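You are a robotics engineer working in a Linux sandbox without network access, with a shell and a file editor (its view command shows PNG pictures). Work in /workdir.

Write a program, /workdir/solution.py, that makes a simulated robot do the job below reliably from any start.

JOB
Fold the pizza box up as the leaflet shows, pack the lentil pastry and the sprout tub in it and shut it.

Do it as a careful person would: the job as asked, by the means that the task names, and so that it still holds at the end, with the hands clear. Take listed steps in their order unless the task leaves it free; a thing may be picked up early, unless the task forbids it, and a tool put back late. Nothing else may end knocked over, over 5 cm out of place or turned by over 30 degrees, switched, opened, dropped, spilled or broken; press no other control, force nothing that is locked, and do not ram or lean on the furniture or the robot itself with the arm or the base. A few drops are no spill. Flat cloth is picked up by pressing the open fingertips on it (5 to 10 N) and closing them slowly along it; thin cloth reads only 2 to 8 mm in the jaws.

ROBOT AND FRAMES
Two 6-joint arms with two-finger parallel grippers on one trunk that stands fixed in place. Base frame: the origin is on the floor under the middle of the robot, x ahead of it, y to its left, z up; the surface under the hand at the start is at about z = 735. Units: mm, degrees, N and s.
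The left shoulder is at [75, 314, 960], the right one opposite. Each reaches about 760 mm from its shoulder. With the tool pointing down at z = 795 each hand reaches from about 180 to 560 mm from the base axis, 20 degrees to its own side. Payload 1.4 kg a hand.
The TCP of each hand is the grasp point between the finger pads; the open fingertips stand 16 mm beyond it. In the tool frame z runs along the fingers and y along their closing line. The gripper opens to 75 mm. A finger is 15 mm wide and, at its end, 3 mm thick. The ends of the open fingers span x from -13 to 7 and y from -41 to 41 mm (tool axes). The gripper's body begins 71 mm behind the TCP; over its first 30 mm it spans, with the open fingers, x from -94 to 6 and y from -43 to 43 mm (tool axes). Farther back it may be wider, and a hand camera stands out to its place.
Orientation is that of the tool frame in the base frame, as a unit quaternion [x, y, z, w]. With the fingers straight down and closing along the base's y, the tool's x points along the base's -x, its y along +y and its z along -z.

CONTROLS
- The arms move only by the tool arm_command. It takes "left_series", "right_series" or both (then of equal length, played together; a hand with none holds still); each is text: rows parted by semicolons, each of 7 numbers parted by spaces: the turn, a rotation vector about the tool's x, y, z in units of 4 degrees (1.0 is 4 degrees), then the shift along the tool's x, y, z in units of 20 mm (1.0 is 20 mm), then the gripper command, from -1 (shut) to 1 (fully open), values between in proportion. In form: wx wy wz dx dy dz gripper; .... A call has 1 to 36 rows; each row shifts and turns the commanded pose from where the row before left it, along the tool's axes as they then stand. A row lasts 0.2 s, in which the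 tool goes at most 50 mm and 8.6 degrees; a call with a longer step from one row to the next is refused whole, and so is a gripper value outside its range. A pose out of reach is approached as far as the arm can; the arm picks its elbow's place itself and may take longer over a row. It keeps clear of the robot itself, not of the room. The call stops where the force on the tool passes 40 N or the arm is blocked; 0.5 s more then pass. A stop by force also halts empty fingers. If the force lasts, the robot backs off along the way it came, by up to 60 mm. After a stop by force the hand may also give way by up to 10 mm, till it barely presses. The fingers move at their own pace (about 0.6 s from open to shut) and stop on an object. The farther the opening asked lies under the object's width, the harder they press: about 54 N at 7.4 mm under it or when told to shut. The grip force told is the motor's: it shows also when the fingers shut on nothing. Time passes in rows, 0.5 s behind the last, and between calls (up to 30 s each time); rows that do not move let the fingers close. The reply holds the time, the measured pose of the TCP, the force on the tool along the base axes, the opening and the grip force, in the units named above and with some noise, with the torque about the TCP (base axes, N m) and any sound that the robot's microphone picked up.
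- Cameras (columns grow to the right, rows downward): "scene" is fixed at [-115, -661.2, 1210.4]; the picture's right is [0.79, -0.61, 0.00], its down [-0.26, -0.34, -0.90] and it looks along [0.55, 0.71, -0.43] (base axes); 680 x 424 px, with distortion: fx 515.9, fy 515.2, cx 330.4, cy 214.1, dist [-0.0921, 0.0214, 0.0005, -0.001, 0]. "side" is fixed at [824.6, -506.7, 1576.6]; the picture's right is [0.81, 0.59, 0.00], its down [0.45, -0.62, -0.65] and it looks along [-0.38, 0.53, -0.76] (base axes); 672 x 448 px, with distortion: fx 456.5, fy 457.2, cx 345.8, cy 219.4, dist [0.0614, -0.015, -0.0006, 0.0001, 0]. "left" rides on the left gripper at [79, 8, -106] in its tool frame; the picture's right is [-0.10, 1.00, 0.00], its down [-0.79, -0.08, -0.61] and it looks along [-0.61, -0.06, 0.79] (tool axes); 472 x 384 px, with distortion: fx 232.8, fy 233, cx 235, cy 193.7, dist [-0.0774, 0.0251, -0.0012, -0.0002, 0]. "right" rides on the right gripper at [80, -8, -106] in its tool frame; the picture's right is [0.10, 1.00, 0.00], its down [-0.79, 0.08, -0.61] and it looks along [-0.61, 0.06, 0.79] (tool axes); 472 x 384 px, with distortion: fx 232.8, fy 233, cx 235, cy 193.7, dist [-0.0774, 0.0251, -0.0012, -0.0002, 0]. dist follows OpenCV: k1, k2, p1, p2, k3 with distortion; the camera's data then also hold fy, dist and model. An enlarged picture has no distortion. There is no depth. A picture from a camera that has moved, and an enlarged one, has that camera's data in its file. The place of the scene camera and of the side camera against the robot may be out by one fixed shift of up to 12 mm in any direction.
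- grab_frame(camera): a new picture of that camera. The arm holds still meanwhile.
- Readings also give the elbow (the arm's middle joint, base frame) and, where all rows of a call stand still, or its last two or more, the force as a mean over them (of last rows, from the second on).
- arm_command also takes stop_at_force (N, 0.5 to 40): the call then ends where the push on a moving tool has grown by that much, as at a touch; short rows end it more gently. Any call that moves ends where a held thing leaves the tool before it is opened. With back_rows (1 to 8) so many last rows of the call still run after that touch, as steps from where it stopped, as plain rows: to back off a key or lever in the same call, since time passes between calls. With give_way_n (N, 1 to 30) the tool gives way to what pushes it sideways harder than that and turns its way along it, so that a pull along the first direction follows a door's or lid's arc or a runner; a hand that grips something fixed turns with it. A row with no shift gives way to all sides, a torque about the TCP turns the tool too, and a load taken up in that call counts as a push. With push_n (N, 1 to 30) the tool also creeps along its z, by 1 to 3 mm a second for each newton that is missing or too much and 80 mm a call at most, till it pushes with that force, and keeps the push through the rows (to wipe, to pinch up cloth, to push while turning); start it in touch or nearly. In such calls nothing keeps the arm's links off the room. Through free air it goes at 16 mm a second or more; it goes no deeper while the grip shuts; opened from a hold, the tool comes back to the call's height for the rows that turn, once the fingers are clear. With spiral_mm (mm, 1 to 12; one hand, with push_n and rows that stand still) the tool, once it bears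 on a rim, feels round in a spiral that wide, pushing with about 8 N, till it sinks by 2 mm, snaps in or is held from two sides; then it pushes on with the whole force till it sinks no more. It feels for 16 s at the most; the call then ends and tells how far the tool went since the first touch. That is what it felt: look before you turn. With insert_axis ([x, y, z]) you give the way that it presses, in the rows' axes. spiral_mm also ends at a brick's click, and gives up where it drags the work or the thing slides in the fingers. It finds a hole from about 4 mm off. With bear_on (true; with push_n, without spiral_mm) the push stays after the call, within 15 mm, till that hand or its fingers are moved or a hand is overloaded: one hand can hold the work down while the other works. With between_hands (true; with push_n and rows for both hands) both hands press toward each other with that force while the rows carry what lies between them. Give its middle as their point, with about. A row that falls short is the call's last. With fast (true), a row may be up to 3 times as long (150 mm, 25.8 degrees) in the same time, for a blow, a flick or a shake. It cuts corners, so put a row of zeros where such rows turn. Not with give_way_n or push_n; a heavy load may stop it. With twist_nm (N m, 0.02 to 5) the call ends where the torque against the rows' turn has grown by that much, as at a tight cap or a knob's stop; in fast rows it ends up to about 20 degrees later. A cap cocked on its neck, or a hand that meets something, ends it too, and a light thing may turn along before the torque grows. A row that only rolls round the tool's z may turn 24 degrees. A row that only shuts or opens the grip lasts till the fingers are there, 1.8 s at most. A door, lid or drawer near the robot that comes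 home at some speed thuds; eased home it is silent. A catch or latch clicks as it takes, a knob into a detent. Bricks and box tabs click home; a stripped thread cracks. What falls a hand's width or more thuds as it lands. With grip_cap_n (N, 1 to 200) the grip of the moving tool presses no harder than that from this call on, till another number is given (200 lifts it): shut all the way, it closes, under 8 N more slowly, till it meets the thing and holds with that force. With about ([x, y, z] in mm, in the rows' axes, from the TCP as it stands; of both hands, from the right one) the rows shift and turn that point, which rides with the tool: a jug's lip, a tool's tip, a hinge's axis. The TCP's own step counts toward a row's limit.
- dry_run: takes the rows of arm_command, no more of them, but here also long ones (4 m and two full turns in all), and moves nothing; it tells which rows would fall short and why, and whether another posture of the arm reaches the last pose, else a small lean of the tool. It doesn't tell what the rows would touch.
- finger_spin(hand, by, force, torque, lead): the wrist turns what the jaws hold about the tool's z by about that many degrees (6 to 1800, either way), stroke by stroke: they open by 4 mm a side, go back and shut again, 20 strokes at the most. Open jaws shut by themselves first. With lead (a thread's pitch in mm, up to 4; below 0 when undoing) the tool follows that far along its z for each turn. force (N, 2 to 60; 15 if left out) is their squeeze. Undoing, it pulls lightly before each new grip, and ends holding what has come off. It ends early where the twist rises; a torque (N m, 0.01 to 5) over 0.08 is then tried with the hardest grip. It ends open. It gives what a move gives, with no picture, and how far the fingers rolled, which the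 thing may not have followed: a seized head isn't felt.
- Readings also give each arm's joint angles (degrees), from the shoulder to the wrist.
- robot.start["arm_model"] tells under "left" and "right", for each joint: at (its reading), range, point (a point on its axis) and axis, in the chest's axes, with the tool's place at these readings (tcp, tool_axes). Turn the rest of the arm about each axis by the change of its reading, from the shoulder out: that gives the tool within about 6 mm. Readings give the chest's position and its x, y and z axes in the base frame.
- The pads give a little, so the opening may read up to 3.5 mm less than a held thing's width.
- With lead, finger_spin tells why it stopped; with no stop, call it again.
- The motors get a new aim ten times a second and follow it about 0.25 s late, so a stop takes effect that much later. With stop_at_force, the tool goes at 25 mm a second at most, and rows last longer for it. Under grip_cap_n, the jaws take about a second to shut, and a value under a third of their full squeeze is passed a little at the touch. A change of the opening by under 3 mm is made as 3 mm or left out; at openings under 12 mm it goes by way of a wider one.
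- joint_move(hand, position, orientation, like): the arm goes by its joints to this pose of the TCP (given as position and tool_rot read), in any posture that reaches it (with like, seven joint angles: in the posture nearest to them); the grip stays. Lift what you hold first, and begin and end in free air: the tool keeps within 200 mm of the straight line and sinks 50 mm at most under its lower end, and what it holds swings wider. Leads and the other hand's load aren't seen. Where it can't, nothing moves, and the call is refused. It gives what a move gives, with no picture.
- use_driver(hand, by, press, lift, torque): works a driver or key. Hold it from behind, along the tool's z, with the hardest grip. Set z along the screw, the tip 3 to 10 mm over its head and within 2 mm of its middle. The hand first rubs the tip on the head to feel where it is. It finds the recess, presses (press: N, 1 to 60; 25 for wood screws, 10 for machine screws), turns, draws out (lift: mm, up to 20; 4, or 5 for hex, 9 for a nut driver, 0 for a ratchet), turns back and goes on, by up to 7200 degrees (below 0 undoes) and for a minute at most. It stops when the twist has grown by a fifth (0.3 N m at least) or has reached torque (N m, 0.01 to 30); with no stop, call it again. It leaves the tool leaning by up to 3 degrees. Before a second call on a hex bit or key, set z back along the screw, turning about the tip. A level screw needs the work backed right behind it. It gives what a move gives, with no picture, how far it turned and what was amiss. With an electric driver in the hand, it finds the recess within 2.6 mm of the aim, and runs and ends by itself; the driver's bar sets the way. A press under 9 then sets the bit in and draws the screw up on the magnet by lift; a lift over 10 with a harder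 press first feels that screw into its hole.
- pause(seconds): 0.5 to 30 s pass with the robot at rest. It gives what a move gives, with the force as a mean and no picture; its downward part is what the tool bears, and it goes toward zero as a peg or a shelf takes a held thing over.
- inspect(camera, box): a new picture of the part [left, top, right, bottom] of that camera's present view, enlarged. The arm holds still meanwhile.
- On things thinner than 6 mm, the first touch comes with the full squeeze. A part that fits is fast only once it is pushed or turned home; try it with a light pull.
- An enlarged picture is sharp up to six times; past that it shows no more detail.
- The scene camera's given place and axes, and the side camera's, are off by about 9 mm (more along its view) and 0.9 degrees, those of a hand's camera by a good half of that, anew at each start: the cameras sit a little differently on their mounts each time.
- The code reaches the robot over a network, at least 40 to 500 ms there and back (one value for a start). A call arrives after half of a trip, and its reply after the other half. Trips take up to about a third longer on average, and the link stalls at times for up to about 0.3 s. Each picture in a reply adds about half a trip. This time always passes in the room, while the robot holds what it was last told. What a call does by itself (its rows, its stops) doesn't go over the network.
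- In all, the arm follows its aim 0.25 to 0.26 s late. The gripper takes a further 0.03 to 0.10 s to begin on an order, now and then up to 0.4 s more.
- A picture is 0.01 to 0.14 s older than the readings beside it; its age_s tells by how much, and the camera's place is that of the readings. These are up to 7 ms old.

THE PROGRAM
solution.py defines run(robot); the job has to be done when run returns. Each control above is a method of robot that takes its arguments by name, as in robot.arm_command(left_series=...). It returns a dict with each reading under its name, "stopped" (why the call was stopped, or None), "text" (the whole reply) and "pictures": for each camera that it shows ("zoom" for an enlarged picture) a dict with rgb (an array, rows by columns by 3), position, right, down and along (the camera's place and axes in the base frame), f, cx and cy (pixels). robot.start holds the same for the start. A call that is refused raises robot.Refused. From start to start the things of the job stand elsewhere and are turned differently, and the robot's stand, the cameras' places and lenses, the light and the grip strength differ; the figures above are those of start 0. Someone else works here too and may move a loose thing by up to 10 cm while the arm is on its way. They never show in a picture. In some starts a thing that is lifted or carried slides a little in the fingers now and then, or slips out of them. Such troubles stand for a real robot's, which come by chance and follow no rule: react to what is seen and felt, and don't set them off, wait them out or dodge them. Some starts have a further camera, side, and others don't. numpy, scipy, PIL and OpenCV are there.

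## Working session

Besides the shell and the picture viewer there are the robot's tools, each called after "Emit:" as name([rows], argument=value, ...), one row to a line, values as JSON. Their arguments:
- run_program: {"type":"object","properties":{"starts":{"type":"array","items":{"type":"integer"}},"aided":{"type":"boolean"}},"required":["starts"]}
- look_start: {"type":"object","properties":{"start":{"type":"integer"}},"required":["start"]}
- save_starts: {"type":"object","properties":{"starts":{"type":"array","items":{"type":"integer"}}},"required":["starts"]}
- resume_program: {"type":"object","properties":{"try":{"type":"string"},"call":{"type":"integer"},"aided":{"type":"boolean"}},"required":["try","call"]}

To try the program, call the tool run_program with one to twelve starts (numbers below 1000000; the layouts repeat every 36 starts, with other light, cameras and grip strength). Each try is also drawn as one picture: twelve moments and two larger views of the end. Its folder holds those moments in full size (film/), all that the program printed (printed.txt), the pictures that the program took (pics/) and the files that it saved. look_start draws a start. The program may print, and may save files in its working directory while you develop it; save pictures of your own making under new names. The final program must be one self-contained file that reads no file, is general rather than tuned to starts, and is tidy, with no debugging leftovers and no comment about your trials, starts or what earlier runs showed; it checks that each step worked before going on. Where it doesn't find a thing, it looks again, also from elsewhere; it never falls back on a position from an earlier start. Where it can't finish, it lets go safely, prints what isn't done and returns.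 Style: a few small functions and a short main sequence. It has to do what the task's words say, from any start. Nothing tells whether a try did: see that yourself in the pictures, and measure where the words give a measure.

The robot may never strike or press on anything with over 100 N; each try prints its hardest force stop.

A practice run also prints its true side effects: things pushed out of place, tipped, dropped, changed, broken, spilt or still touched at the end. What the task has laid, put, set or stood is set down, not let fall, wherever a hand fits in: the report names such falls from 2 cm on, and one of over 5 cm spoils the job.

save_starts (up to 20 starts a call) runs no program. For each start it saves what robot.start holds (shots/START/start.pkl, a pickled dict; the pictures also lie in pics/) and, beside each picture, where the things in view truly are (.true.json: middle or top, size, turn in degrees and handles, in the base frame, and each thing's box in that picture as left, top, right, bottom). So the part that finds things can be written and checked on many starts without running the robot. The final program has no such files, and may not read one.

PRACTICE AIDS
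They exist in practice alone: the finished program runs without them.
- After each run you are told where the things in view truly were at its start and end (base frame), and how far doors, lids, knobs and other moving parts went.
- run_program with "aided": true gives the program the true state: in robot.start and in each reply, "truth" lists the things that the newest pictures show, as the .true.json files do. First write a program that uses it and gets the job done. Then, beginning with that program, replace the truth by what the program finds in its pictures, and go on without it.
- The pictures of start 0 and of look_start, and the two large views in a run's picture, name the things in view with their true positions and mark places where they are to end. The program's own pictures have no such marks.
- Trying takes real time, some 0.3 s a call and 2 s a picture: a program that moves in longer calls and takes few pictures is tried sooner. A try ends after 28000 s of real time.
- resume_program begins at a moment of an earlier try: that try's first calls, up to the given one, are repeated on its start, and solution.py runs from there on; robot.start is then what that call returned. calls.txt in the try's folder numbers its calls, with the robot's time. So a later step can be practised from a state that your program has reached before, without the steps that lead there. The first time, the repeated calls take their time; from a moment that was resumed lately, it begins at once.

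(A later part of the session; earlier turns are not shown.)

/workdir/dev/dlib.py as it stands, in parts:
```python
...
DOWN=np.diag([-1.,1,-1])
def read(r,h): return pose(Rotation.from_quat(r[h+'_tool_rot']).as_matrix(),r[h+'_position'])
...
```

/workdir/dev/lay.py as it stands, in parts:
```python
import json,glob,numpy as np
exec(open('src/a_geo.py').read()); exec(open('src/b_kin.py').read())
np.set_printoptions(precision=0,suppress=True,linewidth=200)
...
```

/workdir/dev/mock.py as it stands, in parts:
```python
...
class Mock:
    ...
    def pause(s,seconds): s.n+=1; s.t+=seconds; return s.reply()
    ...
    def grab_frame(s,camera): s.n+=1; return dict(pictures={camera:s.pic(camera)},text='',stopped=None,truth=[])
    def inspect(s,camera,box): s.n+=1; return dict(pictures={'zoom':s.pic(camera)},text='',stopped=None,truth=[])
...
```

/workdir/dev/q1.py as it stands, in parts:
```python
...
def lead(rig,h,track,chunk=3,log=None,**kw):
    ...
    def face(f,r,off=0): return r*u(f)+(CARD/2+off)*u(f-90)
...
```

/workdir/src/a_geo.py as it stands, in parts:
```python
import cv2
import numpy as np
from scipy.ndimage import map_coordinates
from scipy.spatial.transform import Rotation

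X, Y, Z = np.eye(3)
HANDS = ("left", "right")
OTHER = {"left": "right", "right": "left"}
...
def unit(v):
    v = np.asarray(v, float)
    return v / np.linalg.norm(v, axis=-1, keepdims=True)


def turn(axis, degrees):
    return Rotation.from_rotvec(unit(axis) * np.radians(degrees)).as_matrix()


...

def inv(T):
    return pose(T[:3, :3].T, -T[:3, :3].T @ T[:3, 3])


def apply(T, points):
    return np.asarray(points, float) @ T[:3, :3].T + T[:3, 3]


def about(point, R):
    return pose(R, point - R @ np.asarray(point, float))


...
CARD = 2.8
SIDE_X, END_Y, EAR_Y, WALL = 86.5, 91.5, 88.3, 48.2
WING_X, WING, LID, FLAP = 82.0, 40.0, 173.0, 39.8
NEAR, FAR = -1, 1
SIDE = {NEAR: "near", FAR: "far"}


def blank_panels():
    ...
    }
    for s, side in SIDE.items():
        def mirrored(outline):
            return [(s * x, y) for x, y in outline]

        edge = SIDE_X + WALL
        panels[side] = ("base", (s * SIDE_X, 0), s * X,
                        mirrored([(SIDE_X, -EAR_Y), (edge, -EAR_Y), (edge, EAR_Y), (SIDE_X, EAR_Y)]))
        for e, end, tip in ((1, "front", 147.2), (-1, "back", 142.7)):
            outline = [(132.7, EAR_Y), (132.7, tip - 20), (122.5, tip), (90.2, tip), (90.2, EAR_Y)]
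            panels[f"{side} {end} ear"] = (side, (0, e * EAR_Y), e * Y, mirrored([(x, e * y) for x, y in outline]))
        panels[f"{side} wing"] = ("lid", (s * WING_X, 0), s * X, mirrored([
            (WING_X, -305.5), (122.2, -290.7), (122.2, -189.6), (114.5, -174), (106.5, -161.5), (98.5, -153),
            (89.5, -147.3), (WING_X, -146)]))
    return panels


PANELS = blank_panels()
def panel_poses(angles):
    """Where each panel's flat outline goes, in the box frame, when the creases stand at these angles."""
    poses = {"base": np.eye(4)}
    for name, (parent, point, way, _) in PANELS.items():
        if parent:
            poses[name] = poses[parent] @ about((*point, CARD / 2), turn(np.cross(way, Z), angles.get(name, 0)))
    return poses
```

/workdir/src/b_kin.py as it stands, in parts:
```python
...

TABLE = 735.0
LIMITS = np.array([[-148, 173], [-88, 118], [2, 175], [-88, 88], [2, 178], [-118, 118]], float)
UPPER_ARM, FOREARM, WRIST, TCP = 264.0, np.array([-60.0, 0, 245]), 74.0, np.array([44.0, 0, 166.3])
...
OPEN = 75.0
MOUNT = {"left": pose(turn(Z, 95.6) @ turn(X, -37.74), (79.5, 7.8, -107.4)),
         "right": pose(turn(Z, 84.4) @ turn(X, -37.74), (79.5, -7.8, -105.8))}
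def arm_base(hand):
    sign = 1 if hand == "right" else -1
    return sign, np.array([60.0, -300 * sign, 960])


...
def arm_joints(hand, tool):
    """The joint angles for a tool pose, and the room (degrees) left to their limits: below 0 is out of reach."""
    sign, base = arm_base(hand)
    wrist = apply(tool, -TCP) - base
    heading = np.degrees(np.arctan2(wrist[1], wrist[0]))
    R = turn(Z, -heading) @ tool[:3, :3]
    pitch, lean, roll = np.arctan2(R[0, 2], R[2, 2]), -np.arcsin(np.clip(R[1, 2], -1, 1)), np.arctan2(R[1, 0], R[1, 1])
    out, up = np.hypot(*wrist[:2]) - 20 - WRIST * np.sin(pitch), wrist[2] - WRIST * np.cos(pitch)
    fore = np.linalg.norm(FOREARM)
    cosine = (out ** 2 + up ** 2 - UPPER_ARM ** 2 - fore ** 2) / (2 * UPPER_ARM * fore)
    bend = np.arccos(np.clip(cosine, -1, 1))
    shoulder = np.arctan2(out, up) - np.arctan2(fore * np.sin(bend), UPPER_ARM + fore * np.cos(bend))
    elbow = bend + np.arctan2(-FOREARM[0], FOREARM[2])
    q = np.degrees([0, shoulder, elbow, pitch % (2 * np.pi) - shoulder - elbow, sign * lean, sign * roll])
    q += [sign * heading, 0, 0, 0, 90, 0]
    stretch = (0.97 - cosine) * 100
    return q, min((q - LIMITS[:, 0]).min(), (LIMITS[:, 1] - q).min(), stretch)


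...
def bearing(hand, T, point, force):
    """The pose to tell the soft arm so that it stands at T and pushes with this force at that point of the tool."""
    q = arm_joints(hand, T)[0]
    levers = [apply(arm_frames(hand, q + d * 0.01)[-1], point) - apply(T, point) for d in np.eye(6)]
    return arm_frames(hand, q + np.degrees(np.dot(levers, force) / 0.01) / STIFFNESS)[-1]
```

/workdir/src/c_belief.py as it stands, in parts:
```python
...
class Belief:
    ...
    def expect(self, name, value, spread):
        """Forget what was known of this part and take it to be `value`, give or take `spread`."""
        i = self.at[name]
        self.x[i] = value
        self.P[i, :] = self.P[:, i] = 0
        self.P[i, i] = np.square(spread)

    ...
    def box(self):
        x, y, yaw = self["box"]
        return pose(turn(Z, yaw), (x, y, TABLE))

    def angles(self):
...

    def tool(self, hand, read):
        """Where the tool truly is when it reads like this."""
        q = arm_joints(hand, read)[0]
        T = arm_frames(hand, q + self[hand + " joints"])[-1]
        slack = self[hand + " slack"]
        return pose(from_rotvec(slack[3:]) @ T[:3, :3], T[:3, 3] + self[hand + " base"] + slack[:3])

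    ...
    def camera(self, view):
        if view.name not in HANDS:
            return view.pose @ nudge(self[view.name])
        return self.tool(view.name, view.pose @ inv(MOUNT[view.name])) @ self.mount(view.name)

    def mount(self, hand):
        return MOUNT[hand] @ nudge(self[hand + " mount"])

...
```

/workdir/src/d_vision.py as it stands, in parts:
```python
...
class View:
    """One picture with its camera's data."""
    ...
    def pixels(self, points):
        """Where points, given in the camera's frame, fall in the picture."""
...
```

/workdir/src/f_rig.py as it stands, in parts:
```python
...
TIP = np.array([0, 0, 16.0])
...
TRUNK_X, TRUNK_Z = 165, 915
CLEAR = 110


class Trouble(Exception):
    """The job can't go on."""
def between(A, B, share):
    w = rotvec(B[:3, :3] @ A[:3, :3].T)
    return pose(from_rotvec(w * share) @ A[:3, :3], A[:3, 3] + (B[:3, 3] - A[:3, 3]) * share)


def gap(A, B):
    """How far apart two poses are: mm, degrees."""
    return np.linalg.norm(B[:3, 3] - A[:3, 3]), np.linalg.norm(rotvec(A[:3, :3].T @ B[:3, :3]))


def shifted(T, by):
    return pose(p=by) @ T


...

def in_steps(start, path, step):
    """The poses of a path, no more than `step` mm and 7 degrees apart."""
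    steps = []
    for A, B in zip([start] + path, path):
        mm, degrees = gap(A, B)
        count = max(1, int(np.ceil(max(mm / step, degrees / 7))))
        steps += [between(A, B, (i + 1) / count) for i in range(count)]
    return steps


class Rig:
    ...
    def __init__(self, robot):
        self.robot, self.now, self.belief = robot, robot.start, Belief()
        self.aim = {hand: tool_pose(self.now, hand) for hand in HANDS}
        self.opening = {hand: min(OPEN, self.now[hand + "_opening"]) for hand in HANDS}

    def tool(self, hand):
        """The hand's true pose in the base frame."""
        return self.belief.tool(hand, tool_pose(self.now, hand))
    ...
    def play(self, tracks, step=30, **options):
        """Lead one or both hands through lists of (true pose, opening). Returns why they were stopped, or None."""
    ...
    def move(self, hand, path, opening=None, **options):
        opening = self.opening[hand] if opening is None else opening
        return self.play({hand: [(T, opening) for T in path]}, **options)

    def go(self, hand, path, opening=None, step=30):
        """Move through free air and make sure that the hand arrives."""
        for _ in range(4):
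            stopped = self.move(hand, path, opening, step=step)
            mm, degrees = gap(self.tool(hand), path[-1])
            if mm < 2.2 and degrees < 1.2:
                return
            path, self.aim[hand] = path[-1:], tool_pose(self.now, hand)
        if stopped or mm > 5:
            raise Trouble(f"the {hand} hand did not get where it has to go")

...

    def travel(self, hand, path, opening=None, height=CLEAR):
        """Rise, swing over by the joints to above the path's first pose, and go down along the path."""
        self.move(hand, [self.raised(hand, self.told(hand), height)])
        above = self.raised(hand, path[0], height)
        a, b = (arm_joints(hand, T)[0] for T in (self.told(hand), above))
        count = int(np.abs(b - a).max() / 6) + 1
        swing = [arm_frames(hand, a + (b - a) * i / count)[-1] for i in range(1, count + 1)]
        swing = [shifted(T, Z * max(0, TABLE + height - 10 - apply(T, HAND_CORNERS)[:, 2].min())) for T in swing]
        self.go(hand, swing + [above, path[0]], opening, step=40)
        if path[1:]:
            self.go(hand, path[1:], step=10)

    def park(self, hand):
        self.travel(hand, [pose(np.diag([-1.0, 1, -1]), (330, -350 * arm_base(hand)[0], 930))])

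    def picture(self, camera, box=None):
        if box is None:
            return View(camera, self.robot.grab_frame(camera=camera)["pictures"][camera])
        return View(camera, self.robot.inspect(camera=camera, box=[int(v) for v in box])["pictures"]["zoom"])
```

```bash
cd /workdir; rm src/g_room.py; python3 - <<'E'
import re
def sub(f,a,b):
    s=open(f).read(); assert a in s,(f,a); open(f,'w').write(s.replace(a,b))
sub('src/a_geo.py','import cv2\nimport numpy as np\nfrom scipy.ndimage import map_coordinates\n','from collections import namedtuple\nfrom itertools import product\n\nimport cv2\nimport numpy as np\n')
sub('src/a_geo.py','''def turn(axis''','''def way_of(degrees):
    return np.array([np.cos(np.radians(degrees)), np.sin(np.radians(degrees))])


def heading_of(v):
    return np.degrees(np.arctan2(v[1], v[0]))


def turn(axis''')
sub('src/a_geo.py','''def inv(T):''','''def on_table(x, y, yaw):
    return pose(turn(Z, yaw), (x, y, TABLE))


def inv(T):''')
sub('src/a_geo.py','''HANDS = (''','''DOWN = np.diag([-1.0, 1, -1])
TABLE = 735.0
HANDS = (''')
sub('src/a_geo.py','''SIDE = {NEAR: "near", FAR: "far"}''','''SIDE = {NEAR: "near", FAR: "far"}
FRONT, BACK = 1, -1
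END = {FRONT: "front", BACK: "back"}''')
sub('src/a_geo.py','''for e, end, tip in ((1, "front", 147.2), (-1, "back", 142.7)):''','''for e, tip in ((FRONT, 147.2), (BACK, 142.7)):''')
sub('src/a_geo.py','''f"{side} {end} ear"] = (side''','''f"{side} {END[e]} ear"] = (side''')
sub('src/b_kin.py','TABLE = 735.0\n','')
sub('src/b_kin.py','np.degrees(np.arctan2(wrist[1], wrist[0]))','heading_of(wrist)')
sub('src/c_belief.py','''        x, y, yaw = self["box"]
        return pose(turn(Z, yaw), (x, y, TABLE))
''','''        return on_table(*self["box"])

    def angle(self, crease):
        return self[crease][0]
''')
sub('src/c_belief.py','''    def tool(self, hand, read):''','''    def corners(self):
        """The corners of all panels in the base frame."""
        poses = panel_poses(self.angles())
        return np.concatenate([apply(self.box() @ poses[name], np.pad(panel[3], ((0, 0), (0, 1))))
                               for name, panel in PANELS.items()])

    def tool(self, hand, read):''')
s=open('src/f_rig.py').read()
s=s.replace('CLEAR = 110\n','')
s=s.replace('''        self.opening = {hand: min(OPEN, self.now[hand + "_opening"]) for hand in HANDS}
''','''        self.opening = {hand: min(OPEN, self.now[hand + "_opening"]) for hand in HANDS}
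        self.lenses = {name: View(name, picture) for name, picture in robot.start["pictures"].items()}
        self.busy = set()
''')
s=s.replace('''    def go(self, hand''','''    def lead(self, hand, track, chunk):
        """Follow a track under load: after every few poses, aim past it by as much as the hand fell short."""
        past = np.zeros(3)
        for first in range(0, len(track), chunk):
            part = track[first:first + chunk]
            if self.play({hand: [(shifted(T, past), opening) for T, opening in part]}, step=10):
                raise Trouble(f"the {hand} hand met too much resistance")
            past = np.clip(past + 0.8 * (part[-1][0] - self.tool(hand))[:3, 3], -20, 20)

    def go(self, hand''')
s=s.replace('''    def travel(self, hand, path, opening=None, height=CLEAR):
        """Rise, swing over by the joints to above the path's first pose, and go down along the path."""
''','''    def travel(self, hand, path, opening):
        """Rise, swing over by the joints to above the path's first pose, and go down along the path."""
        height = max(110, self.belief.corners()[:, 2].max() - TABLE + 45)
''')
i=s.index('    def park(self')
s=s[:i]+'''    def park(self, hand):
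        """Wait in front of the shoulder, with the hand's camera on the box."""
        corners = self.belief.corners()
        eye = 280, arm_base(hand)[1][1] * 0.9, max(TABLE + 330, corners[:, 2].max() + 190)
        T = looking(hand, np.array(eye), (corners.min(0) + corners.max(0)) / 2)
        if gap(self.told(hand), T)[0] > 20:
            self.travel(hand, [T], OPEN)

    def let_go(self, hand):
        """Open the fingers a little and draw the hand back from its work."""
        if hand in self.busy:
            T, opening = self.tool(hand), self.opening[hand]
            opening = min(OPEN, self.width(hand) + 24) if opening > 0 or self.width(hand) > 1 else 0
            back = unit(Z - T[:3, 2])
            self.play({hand: [(shifted(T, back * mm), opening) for mm in (1, 2, 4, 15, 60)]}, grip_cap_n=200)
            self.busy.remove(hand)

    def picture(self, camera, box=None):
        if box is None:
            return View(camera, self.robot.grab_frame(camera=camera)["pictures"][camera])
        return View(camera, self.robot.inspect(camera=camera, box=[int(v) for v in box])["pictures"]["zoom"])

    def close_up(self, camera, points):
        """An enlarged picture of the part of the camera's view where these points lie."""
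        lens = self.lenses[camera]
        at = self.tool(camera) @ self.belief.mount(camera) if camera in HANDS else self.belief.camera(lens)
        uv = lens.pixels(apply(inv(at), points))
        low = np.clip(uv.min(0) - 20, 0, lens.size - 60)
        return self.picture(camera, (*low, *np.clip(uv.max(0) + 20, low + 60, lens.size)))
'''
s=s.replace('''def in_steps(''','''def looking(hand, eye, target):
    """The tool pose that has the hand's camera at the eye, with the target in the free part of its picture."""
    along = unit(target - eye)
    y = unit(np.cross(X, along))
    R = np.column_stack([np.cross(y, along), y, along]) @ turn(Y, 17)
    return pose(R, eye - R @ MOUNT[hand][:3, 3])


def in_steps(''')
open('src/f_rig.py','w').write(s)
E
cat > src/h_fold.py <<'E'


# ---------------------------------------------------------------- ways to take hold of the card

FINGER = 3.0  # thickness at the tip


class Stance:
    """A hand astride a crease. Places are (out, up) from the crease; at angle 90 the fingers point straight down."""

    def __init__(self, belief, name, hand, facing=1, along=0, lean=0):
        self.belief, self.hand, self.facing, self.along, self.lean = belief, hand, facing, along, lean
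        parent, point, way, _ = PANELS[name]
        line = np.cross(Z, way)
        crease = pose(np.column_stack([way, line, Z]), np.array([*point, CARD / 2]) + np.abs(line) * along)
        self.crease = panel_poses(belief.angles())[parent] @ crease

    def frame(self):
        return self.belief.box() @ self.crease

    def tip(self, finger):
        """The fingertip that stands this far outward of the hand's middle, in the tool's frame."""
        return TIP + Y * self.facing * finger

    def pose(self, angle, place, finger=0.0):
        R = turn(Y, 90 - angle) @ turn(X, -self.lean) @ np.column_stack([self.facing * Y, self.facing * X, -Z])
        return self.frame() @ pose(R, (place[0], 0, place[1]) - R @ self.tip(finger))

    def holding(self, angle, radius):
        """The pose that holds the panel by its faces, the tips this far from the crease."""
        return self.pose(angle, radius * way_of(angle))

    def spanning(self, outer, inner):
        """The pose and the opening that have the two fingertips at these places."""
        opening = np.linalg.norm(outer - inner)
        return self.pose(90 + heading_of(outer - inner), outer, opening / 2), opening


def outer_face(angle, radius, off=0):
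    """A place on the outside of a panel that stands at this angle."""
    return radius * way_of(angle) + (CARD / 2 + off) * way_of(angle - 90)


def best_stance(rig, name, hand, poses, alongs=(0,), leans=(0,)):
    """The stance in which the arm has most room for the poses that it has to take."""
    def merit(stance):
        room = rig.room(hand, poses(stance))
        return min(room, 8) + room / 20 - abs(stance.lean) / 10 - abs(stance.along - np.mean(alongs)) / 50

    return max((Stance(rig.belief, name, hand, *choice) for choice in product((1, -1), alongs, leans)), key=merit)


class Grasp:
    """A hold on a panel's faces: the fingertips at a point of the flat blank, pointing along a heading."""

    def __init__(self, belief, name, point, heading, facing):
        self.belief, self.name = belief, name
        z = np.array([*way_of(heading), 0])
        R = np.column_stack([np.cross(facing * Z, z), facing * Z, z])
        self.flat = pose(R, (*point, CARD / 2) - R @ TIP)

    def pose(self, angles, back=0):
        """The hand's pose when the named creases stand at these angles, drawn back along the fingers by `back`."""
        panel = panel_poses({**self.belief.angles(), **angles})[self.name]
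        return self.belief.box() @ panel @ self.flat @ pose(p=-Z * back)

    def path(self, first, last, count):
        first, last = ({**self.belief.angles(), **angles} for angles in (first, last))
        return [self.pose({name: first[name] + (last[name] - first[name]) * (i + 1) / count for name in first})
                for i in range(count)]

    def room(self, rig, first, top, last):
        ends = [self.pose(first, 60), self.pose(first), self.pose(last, 80)]
        return rig.room("right", ends + self.path(first, top, 4) + self.path(top, last, 4))


def sprung_back(angle):
    """Where a crease comes to rest after it was bent this far."""
    return 0.62 * (angle - 16)


def bear_down(rig, hand, pose_for, force):
    """Press with this force; `pose_for` gives the pose to tell for a force. Returns the force to ask for."""
    asked = 0.6 * force
    for _ in range(3):
        rig.move(hand, [pose_for(asked)], step=6)
        asked += np.clip(0.8 * (force - rig.force(hand)[2]), -10, 10)
    return asked


def press(rig, hand, spots, force, lean=12, goal=None):
    """Hold the blank down with the shut fingers on one of these spots, which the arm also reaches at the goal."""
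    boxes = [rig.belief.box()] + ([] if goal is None else [goal])

    def standing(spot, yaw, out, aside):
        R = turn(X, arm_base(hand)[0] * aside) @ turn(Y, -out) @ turn(Z, yaw) @ DOWN
        return pose(R, (*spot, CARD) - R @ TIP)

    def cost(choice):
        spot, yaw, out, aside = choice
        room = rig.room(hand, [shifted(box @ standing(*choice), Z * z) for box in boxes for z in (-12, 50)])
        return max(0, 8 - room) + np.hypot(out, aside - lean) / 8 + abs(yaw) / 60 + spots.index(spot)

    T = boxes[0] @ standing(*min(product(spots, (0, -45, 45), range(0, 33, 8), (lean, lean + 12)), key=cost))
    rig.park(OTHER[hand])
    rig.travel(hand, [shifted(T, Z * 45), shifted(T, Z * 6)], 0)
    rig.busy.add(hand)
    bear_down(rig, hand, lambda asked: bearing(hand, T, TIP, -Z * asked), force)


def hold_front(rig, place=None):
    """Pinch the finished front wall with the left hand, and slide the box to a place."""
    T = Stance(rig.belief, "front", "left").pose(90, (-3.4, 18))
    rig.travel("left", [shifted(T, Z * 50), T], 36)
    rig.busy.add("left")
    rig.move("left", [T, T], 0)
    if not 6 < rig.width("left") < 14:
        raise Trouble("the left hand has not got the front wall")
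    if place is not None:
        rig.go("left", [on_table(*place) @ inv(rig.belief.box()) @ rig.tool("left")], step=12)
        rig.belief.expect("box", place, [3, 3, 2])
        survey(rig)


def pinch(rig, hand, T):
    """Shut the fingers on a panel."""
    rig.busy.add(hand)
    rig.move(hand, [T] * 3, 0)
    if rig.width(hand) < 0.8:
        raise Trouble(f"the {hand} hand missed the card")
E
sed -i 's/        if gap(self.told(hand), T)\[0\] > 20:/        if hand not in self.busy and gap(self.told(hand), T)[0] > 20:/' src/f_rig.py
cat > src/j_tray.py <<'E'


# ---------------------------------------------------------------- folding the tray
# Each action returns the angles at which it should have left the creases that it worked.

def drag(rig):
    """Slide the flat blank, under a fingertip of each hand, to where both arms reach all of it."""
    start, goal, force = rig.belief.box(), on_table(*rig.home), 14
    press(rig, "left", [(0, 115), (-50, 115), (-50, 170)], force, 0, goal)
    press(rig, "right", [(0, -170), (-50, -170)], force, 0, goal)
    told = {hand: inv(start) @ rig.told(hand) for hand in HANDS}
    tips = {hand: apply(inv(start) @ rig.tool(hand), TIP) for hand in HANDS}
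    past = {hand: np.zeros(3) for hand in HANDS}
    count = int(max(np.linalg.norm(apply(goal, tip) - apply(start, tip)) for tip in tips.values()) / 35) + 1
    for share in [*np.linspace(0, 1, count + 1)[1:], 1, 1]:
        box = between(start, goal, share)
        rig.play({hand: [(shifted(box @ told[hand], past[hand]), 0)] for hand in HANDS}, step=8)
        for hand in HANDS:
            short = apply(box, tips[hand]) - apply(rig.tool(hand), TIP)
            past[hand] += *(0.6 * short[:2]), (rig.force(hand)[2] - force) / 4
    rig.belief.expect("box", rig.home, [6, 6, 3])
    return {}


class Foot:
    """The right hand astride a side wall: its inner fingertip pins the base down, the outer one works the wall."""

    def __init__(self, rig, name, inset):
        self.inset, self.force = inset, 27

        def poses(stance):
            self.stance = stance
            return [self.pose(88, OPEN, 0, 60), self.pose(88, 68), self.pose(120, 45)]

        self.stance = best_stance(rig, name, "right", poses, alongs=(0, -20, -40))
        rig.travel("right", [self.pose(88, OPEN, 0, up) for up in (60, 5)], OPEN)
        rig.busy.add("right")
        self.force = bear_down(rig, "right", lambda asked: self.pose(88, OPEN, asked), self.force)

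    def pose(self, angle, opening, force=None, up=0):
        force = self.force if force is None else force
        T = self.stance.pose(angle, (-self.inset, CARD / 2 + up + FINGER * max(0, way_of(angle - 90)[1])), -opening / 2)
        return bearing("right", T, self.stance.tip(-opening / 2), self.stance.frame()[:3, :3] @ (-force / 9, 0, -force))

    def leaving(self, opening):
        return [(self.pose(90, opening, self.force * share), opening) for share in (1, 0.5, 0)]


def raise_wall(rig, side):
    """Squeeze a side wall toward a fingertip on the base: first its edge, tilting the hand, then its face."""
    name = SIDE[side]
    angle = rig.belief.angle(name)
    reach = outer_face(angle, WALL)[0]
    foot = Foot(rig, name, min(68 - reach, 57))
    span = foot.inset + reach
    if angle < 55:
        rig.move("right", [foot.pose(88, span + 3)] + [foot.pose(88, span)] * 3, span - 10, grip_cap_n=10.5)
        while foot.inset + 12 < rig.width("right") < span - 7:
            span = rig.width("right")
            rig.move("right", [foot.pose(90, span - 12)] * 3, span - 15)
        span = rig.width("right")
    if angle < 55 and span > foot.inset + 12:
        tilts = [(85, 0), (85, 0)] * int(angle < 8) + [(92, 0), (99, 1), (106, 2.5), (112, 4.5), (117, 6)]
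        rig.move("right", [foot.pose(tilt, span - less) for tilt, less in tilts], span - 20)
        width = rig.width("right")
        rig.play({"right": [(foot.pose(110, width + 6), width + 6)] + foot.leaving(min(OPEN, span + 6))})
        return {name: angle + 13}
    top, radius = (np.interp(foot.inset, (28, 45, 57), values) for values in ((132, 154, 162), (15, 23, 33)))
    inner = np.array([-foot.inset, CARD / 2])
    spans = [outer_face(a, radius) - inner for a in np.linspace(max(angle, 80), top, 9)]
    track = [(foot.pose(90 + heading_of(d), np.linalg.norm(d)), np.linalg.norm(d)) for d in spans]
    rig.play({"right": track}, step=8, grip_cap_n=14)
    rig.robot.pause(seconds=6)
    rig.play({"right": track[-2::-2] + foot.leaving(foot.inset + 15 + max(0, 50 - foot.inset))})
    return {name: sprung_back(top - 10) + 4}


def roll_ear(rig, hand, side, end):
    """Take an ear from above, by its faces, and turn it well past square."""
    name, top, radius = f"{SIDE[side]} {END[end]} ear", 162, 42
    angle = rig.belief.angle(name)

    def merit(choice):
        stance, first = choice
        room = rig.room(hand, [stance.holding(a, radius) for a in (first, 60, 105, top)])
        return min(8, room) - abs(abs(stance.lean) - 90) / 20 - (first - angle) / 10

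    stances = [Stance(rig.belief, name, hand, facing, side * 115.7, -side * end * lean)
               for facing in (1, -1) for lean in (60, 75, 90, 105)]
    stance, first = max(product(stances, angle + np.arange(0, 31, 10)), key=merit)
    astride, held = stance.pose(first, radius * way_of(angle)), stance.holding(first, radius)
    rig.travel(hand, [shifted(astride, Z * 40), astride], 36)
    rig.play({hand: [(astride, 20), (between(astride, held, 0.5), 8)]})
    pinch(rig, hand, held)
    rig.move(hand, [stance.holding(a, radius) for a in np.linspace(first, top, 16)])
    rig.robot.pause(seconds=5)
    rig.move(hand, [stance.holding(a, radius) for a in np.linspace(top, sprung_back(top), 8)])
    rig.let_go(hand)
    return {name: 90}


def fold_ears(rig, end):
    hand, spot = ("left", (0, -220)) if end == FRONT else ("right", (0, 165))
    press(rig, OTHER[hand], [spot], 18)
    expected = {}
    for side in SIDE:
        if rig.belief.angle(f"{SIDE[side]} {END[end]} ear") < 80:
            expected.update(roll_ear(rig, hand, side, end))
    return expected


def raise_front(rig):
    """Push a fingertip against the front panel's free edge and swing it up."""
    press(rig, "right", [(0, -30)], 27, lean=20)
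    stance = best_stance(rig, "front", "left", lambda s: [s.pose(90, (100, 0))])

    def edge(angle, bite):
        bend = 0.6 * min(angle, 12)
        return WALL * way_of(angle) + 6.7 * way_of(angle + bend) + (45.3 - bite) * way_of(angle + 2 * bend)

    def at(place):
        return stance.pose(90, place, -FINGER)

    rig.travel("left", [at((104, 30)), at((104, 6))], 0)
    rig.busy.add("left")
    rig.move("left", [at((104, -4))], step=4)
    rig.move("left", [at((87, up)) for up in (-4, -3, -2, -1, 0, 1, 2, 3, 4, 6, 8)])
    rig.lead("left", [(at(edge(a, 11 + a / 12) + (0, 1)), 0) for a in [*np.linspace(6, 86, 17), 86]], 6)
    rig.move("left", [at(edge(a, bite)) for a, bite in ((70, 14), (55, 10), (45, 0), (40, -15))], step=12)
    return {"front": 36, "top": 18, "inner": 3}


def crease_top(rig):
    """Take the inner wall by its faces and bend it over the front wall's top."""
    front, top, inner = (rig.belief.angle(name) for name in ("front", "top", "inner"))
    stance = Stance(rig.belief, "front", "left", lean=25)

    def at(front, top, radius=5):
        return stance.pose(front + top, WALL * way_of(front) + radius * way_of(front + top))

    first, bent, last = (front, top + inner), (20, 118), (50, sprung_back(118))
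    rig.travel("left", [at(*first, radius) for radius in (75, 40, 5)], 30)
    pinch(rig, "left", at(*first))
    rig.lead("left", [(at(*key), 0) for key in [*np.linspace(first, bent, 15), bent]], 4)
    rig.robot.pause(seconds=4)
    rig.move("left", [at(*key) for key in np.linspace(bent, last, 8)])
    rig.play({"left": [(at(*last), 20), (at(*last), 34), (at(*last, 75), 34)]})
    rig.busy.remove("left")
    return {"front": front, "top": 63, "inner": inner}


def roll_front(rig):
    """Push the front wall up with one finger and draw the inner wall down behind it with the other, till it clicks."""
    press(rig, "right", [(0, -30)], 27, lean=20)
    survey(rig)
    front0, top0, inner0 = (rig.belief.angle(name) for name in ("front", "top", "inner"))
    keys = [(77, top0, 0, 36, 29, 3), (78, 72, 3, 34, 29), (80, 80, 4, 34, 29), (82, 86, 6, 34, 29), (84, 90, 10, 34, 29),
            (84, 91, 20, 33, 28), (85, 92, 30, 33, 26), (85, 92, 40, 33, 23), (86, 92, 50, 33, 20),
            (87, 92, 60, 34, 16), (88, 92, 70, 35, 13), (89, 91, 78, 36, 11.5)]

    def jaws(stance, front, top, inner, on_inner, on_front, off=0):
        ridge = WALL * way_of(front) + 6.7 * way_of(front + top)
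        behind = ridge + outer_face(front + top + max(inner, inner0), on_inner, off)
        return stance.spanning(outer_face(front, on_front), behind)

    def track(stance):
        pushing = [(stance.pose(32, outer_face(a, 29), OPEN / 2), OPEN) for a in np.linspace(front0, 76, 4)]
        return pushing + [jaws(stance, *key) for key in keys]

    stance = best_stance(rig, "front", "left", lambda s: [T for T, _ in track(s)], leans=range(-30, 31, 10))
    under, astride = stance.pose(32, outer_face(front0, 29, 6), OPEN / 2), stance.pose(91, (-3.4, 11))
    rig.travel("left", [shifted(under @ pose(p=-Z * 60), Z * 5), under], OPEN)
    rig.busy.add("left")
    rig.lead("left", track(stance), 1)
    rig.move("left", [astride] * 2, 14)
    rig.move("left", [astride] * 2, 0)
    rig.move("left", [shifted(astride, -5 * Z)])
    return {"front": 90, "top": 85, "inner": 95}
E
cat > src/k_lid.py <<'E'


# ---------------------------------------------------------------- the lid

def flap_grasp(rig, first, top, last):
    def merit(choice):
        room = choice[0].room(rig, first, top, last)
        return min(room, 8) + room / 30 - abs(choice[1]) / 10

    return max(((Grasp(rig.belief, "flap", (0, -330), 90 + slant, facing), slant)
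                for slant in range(-30, 31, 15) for facing in (1, -1)), key=merit)[0]


def bend(rig, grasp, first, top, last, hold):
    """With the right hand on a panel, take the creases through these angles, hold at the top and let go."""
    rig.move("right", grasp.path(first, top, 18))
    rig.robot.pause(seconds=hold)
    rig.move("right", grasp.path(top, last, 9))
    rig.play({"right": [(grasp.pose(last), 20), (grasp.pose(last), 28), (grasp.pose(last, 80), 28)]})
    rig.busy.remove("right")


def raise_lid(rig):
    """Tip the box up on its front edge so that the right hand gets at the flap, and stand the back wall up."""
    hold_front(rig)
    lifted, level = {"back": -4, "lid": -2, "flap": 12}, {"back": 22, "lid": 5, "flap": 5}
    top, last = {"back": 90, "lid": 14, "flap": 8}, {"back": 42, "lid": 8, "flap": 0}
    grasp, holder, box = flap_grasp(rig, level, top, last), rig.told("left"), rig.belief.box()

    def tipped(T, angle):
        return box @ about((0, END_Y + CARD / 2, 0), turn(X, -angle)) @ inv(box) @ T

    rig.go("left", [tipped(holder, angle) for angle in (5, 10, 14)])
    try:
        rig.travel("right", [tipped(grasp.pose(lifted, back), 14) for back in (50, 0)], 70)
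        pinch(rig, "right", rig.told("right"))
    finally:
        angles, path = np.linspace(12, 0, 7), grasp.path(lifted, level, 7)
        rig.play({"left": [(tipped(holder, angle), 0) for angle in angles],
                  "right": [(tipped(T, angle), rig.opening["right"]) for T, angle in zip(path, angles)]})
    bend(rig, grasp, level, top, last, 4)
    return {"back": 29, "lid": 10}


def fold_wing(rig, side):
    """Turn the box so that the right hand can follow this wing all the way, and roll the wing well past square."""
    hold_front(rig, {NEAR: (445, 10, -13), FAR: (400, 10, -28)}[side])
    name, angles = SIDE[side] + " wing", rig.belief.angles()
    top = {name: 162, "back": {NEAR: 60, FAR: 85}[side] - angles["lid"]}
    last = {name: sprung_back(162), "back": 45}

    def plan(slant, ahead):
        grasp = Grasp(rig.belief, name, (side * 112, -276), 90 + side * slant, side)
        first = {name: angles[name] + ahead, "back": angles["back"] - 9 * way_of(ahead)[1]}
        return min(grasp.room(rig, first, top, last), 10) - ahead / 15 - slant / 5, grasp, first

    _, grasp, first = max((plan(*choice) for choice in product((10, 15, 20), range(0, 61, 15))), key=lambda p: p[0])
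    rig.travel("right", [grasp.pose(first, 60), grasp.pose(first)], 50)
    pinch(rig, "right", grasp.pose(first))
    bend(rig, grasp, first, top, last, 5)
    return {name: 91, "back": angles["back"], "lid": angles["lid"]}


def fold_flap(rig):
    hold_front(rig, rig.home)
    top, last = {"flap": 115, "back": 22, "lid": 10}, {"flap": sprung_back(115), "back": 29, "lid": 10}
    grasp = flap_grasp(rig, {}, top, last)
    rig.travel("right", [grasp.pose({}, 60), grasp.pose({})], 50)
    pinch(rig, "right", grasp.pose({}))
    bend(rig, grasp, {}, top, last, 1)
    return {"flap": 58, "back": 29, "lid": 10}


def push_lid_over(rig):
    """Push the lid over with the right fingertips while the left ones keep the box from sliding."""
    back0, lid0 = rig.belief.angle("back"), rig.belief.angle("lid")
    keys = [(0, 0, 155, 42), (50, 10, 150, 45), (70, 12, 140, 50), (90, 14, 110, 55), (90, 28, 80, 55),
            (90, 42, 60, 55), (90, 54, 55, 55), (90, 62, 55, 55), (90, 62, 55, 55)]

    def touching(stance, back, lid, radius, angle, off=0):
        back, lid = max(back, back0), max(lid, lid0)
        return stance.pose(angle, WALL * way_of(back) + outer_face(back + lid, radius, off), -FINGER)

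    stance = best_stance(rig, "back", "right", leans=range(-30, 31, 10),
                         poses=lambda s: [touching(s, *key) for key in keys] + [s.pose(50, (2, 25), -FINGER)])
    stop, behind = Stance(rig.belief, "front", "left").pose(50, (2, 14), -FINGER), touching(stance, *keys[0], 14)
    rig.travel("left", [stop @ pose(p=-Z * 30), stop], 0)
    rig.travel("right", [behind @ pose(p=-Z * 60), behind], 0)
    rig.busy.update(HANDS)
    rig.lead("right", [(touching(stance, *key), 0) for key in keys], 2)
    rig.move("left", [stop @ pose(p=-Z * 40)])
    rig.busy.remove("left")
    return stance


def shut(rig):
    """Lower the lid under one left finger, push the flap in behind the front wall with the other, and press home."""
    back = push_lid_over(rig)
    survey(rig, {"back": 90, "lid": 59})
    front = Stance(rig.belief, "front", "left")

    def on_lid(slope, ahead, depth=-CARD / 2):
        return (-2 * END_Y, WALL) + (LID + ahead) * way_of(slope) + depth * way_of(slope - 90)

    def jaws(slope, ahead, depth, behind):
        return front.spanning(on_lid(slope, ahead, depth), on_lid(slope, behind))

    lowering = [front.pose(85, on_lid(slope, -25), -33) for slope in (38, 30, 22, 17)]
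    rig.travel("left", lowering[:1], 66)
    rig.busy.add("left")
    rig.move("left", lowering[1:], step=10)
    rig.move("right", [shifted(rig.told("right"), Z * 15)] + [back.pose(50, p, -FINGER) for p in ((25, 75), (22, 30))], step=15)
    rig.lead("right", [(back.pose(50, (out, 30), -FINGER), 0) for out in (8, 2.5, 1.5)], 1)
    rig.lead("left", [jaws(*key) for key in ((17, 25, 20, -25), (17, 14, 25, -25), (17, 5, 27, -30), (17, -4, 27, -38),
                                             (17, -12, 27, -45), (17, -14, 27, -47), (14, -14, 27, -47),
                                             (11, -12, 27, -47))], 1)
    rig.lead("left", [jaws(*key) for key in ((10, -2, 12, -47), (8, 10, 0, -47), (4, 12, -10, -47), (0, 12, -12, -47),
                                             (-1, 12, -12, -47))], 2)
    rig.robot.pause(seconds=5)
    rig.move("right", [back.pose(50, (30, 40), -FINGER)])
    return {"back": 88, "lid": 92, "flap": 88}
E
```

```text
(no output)
```

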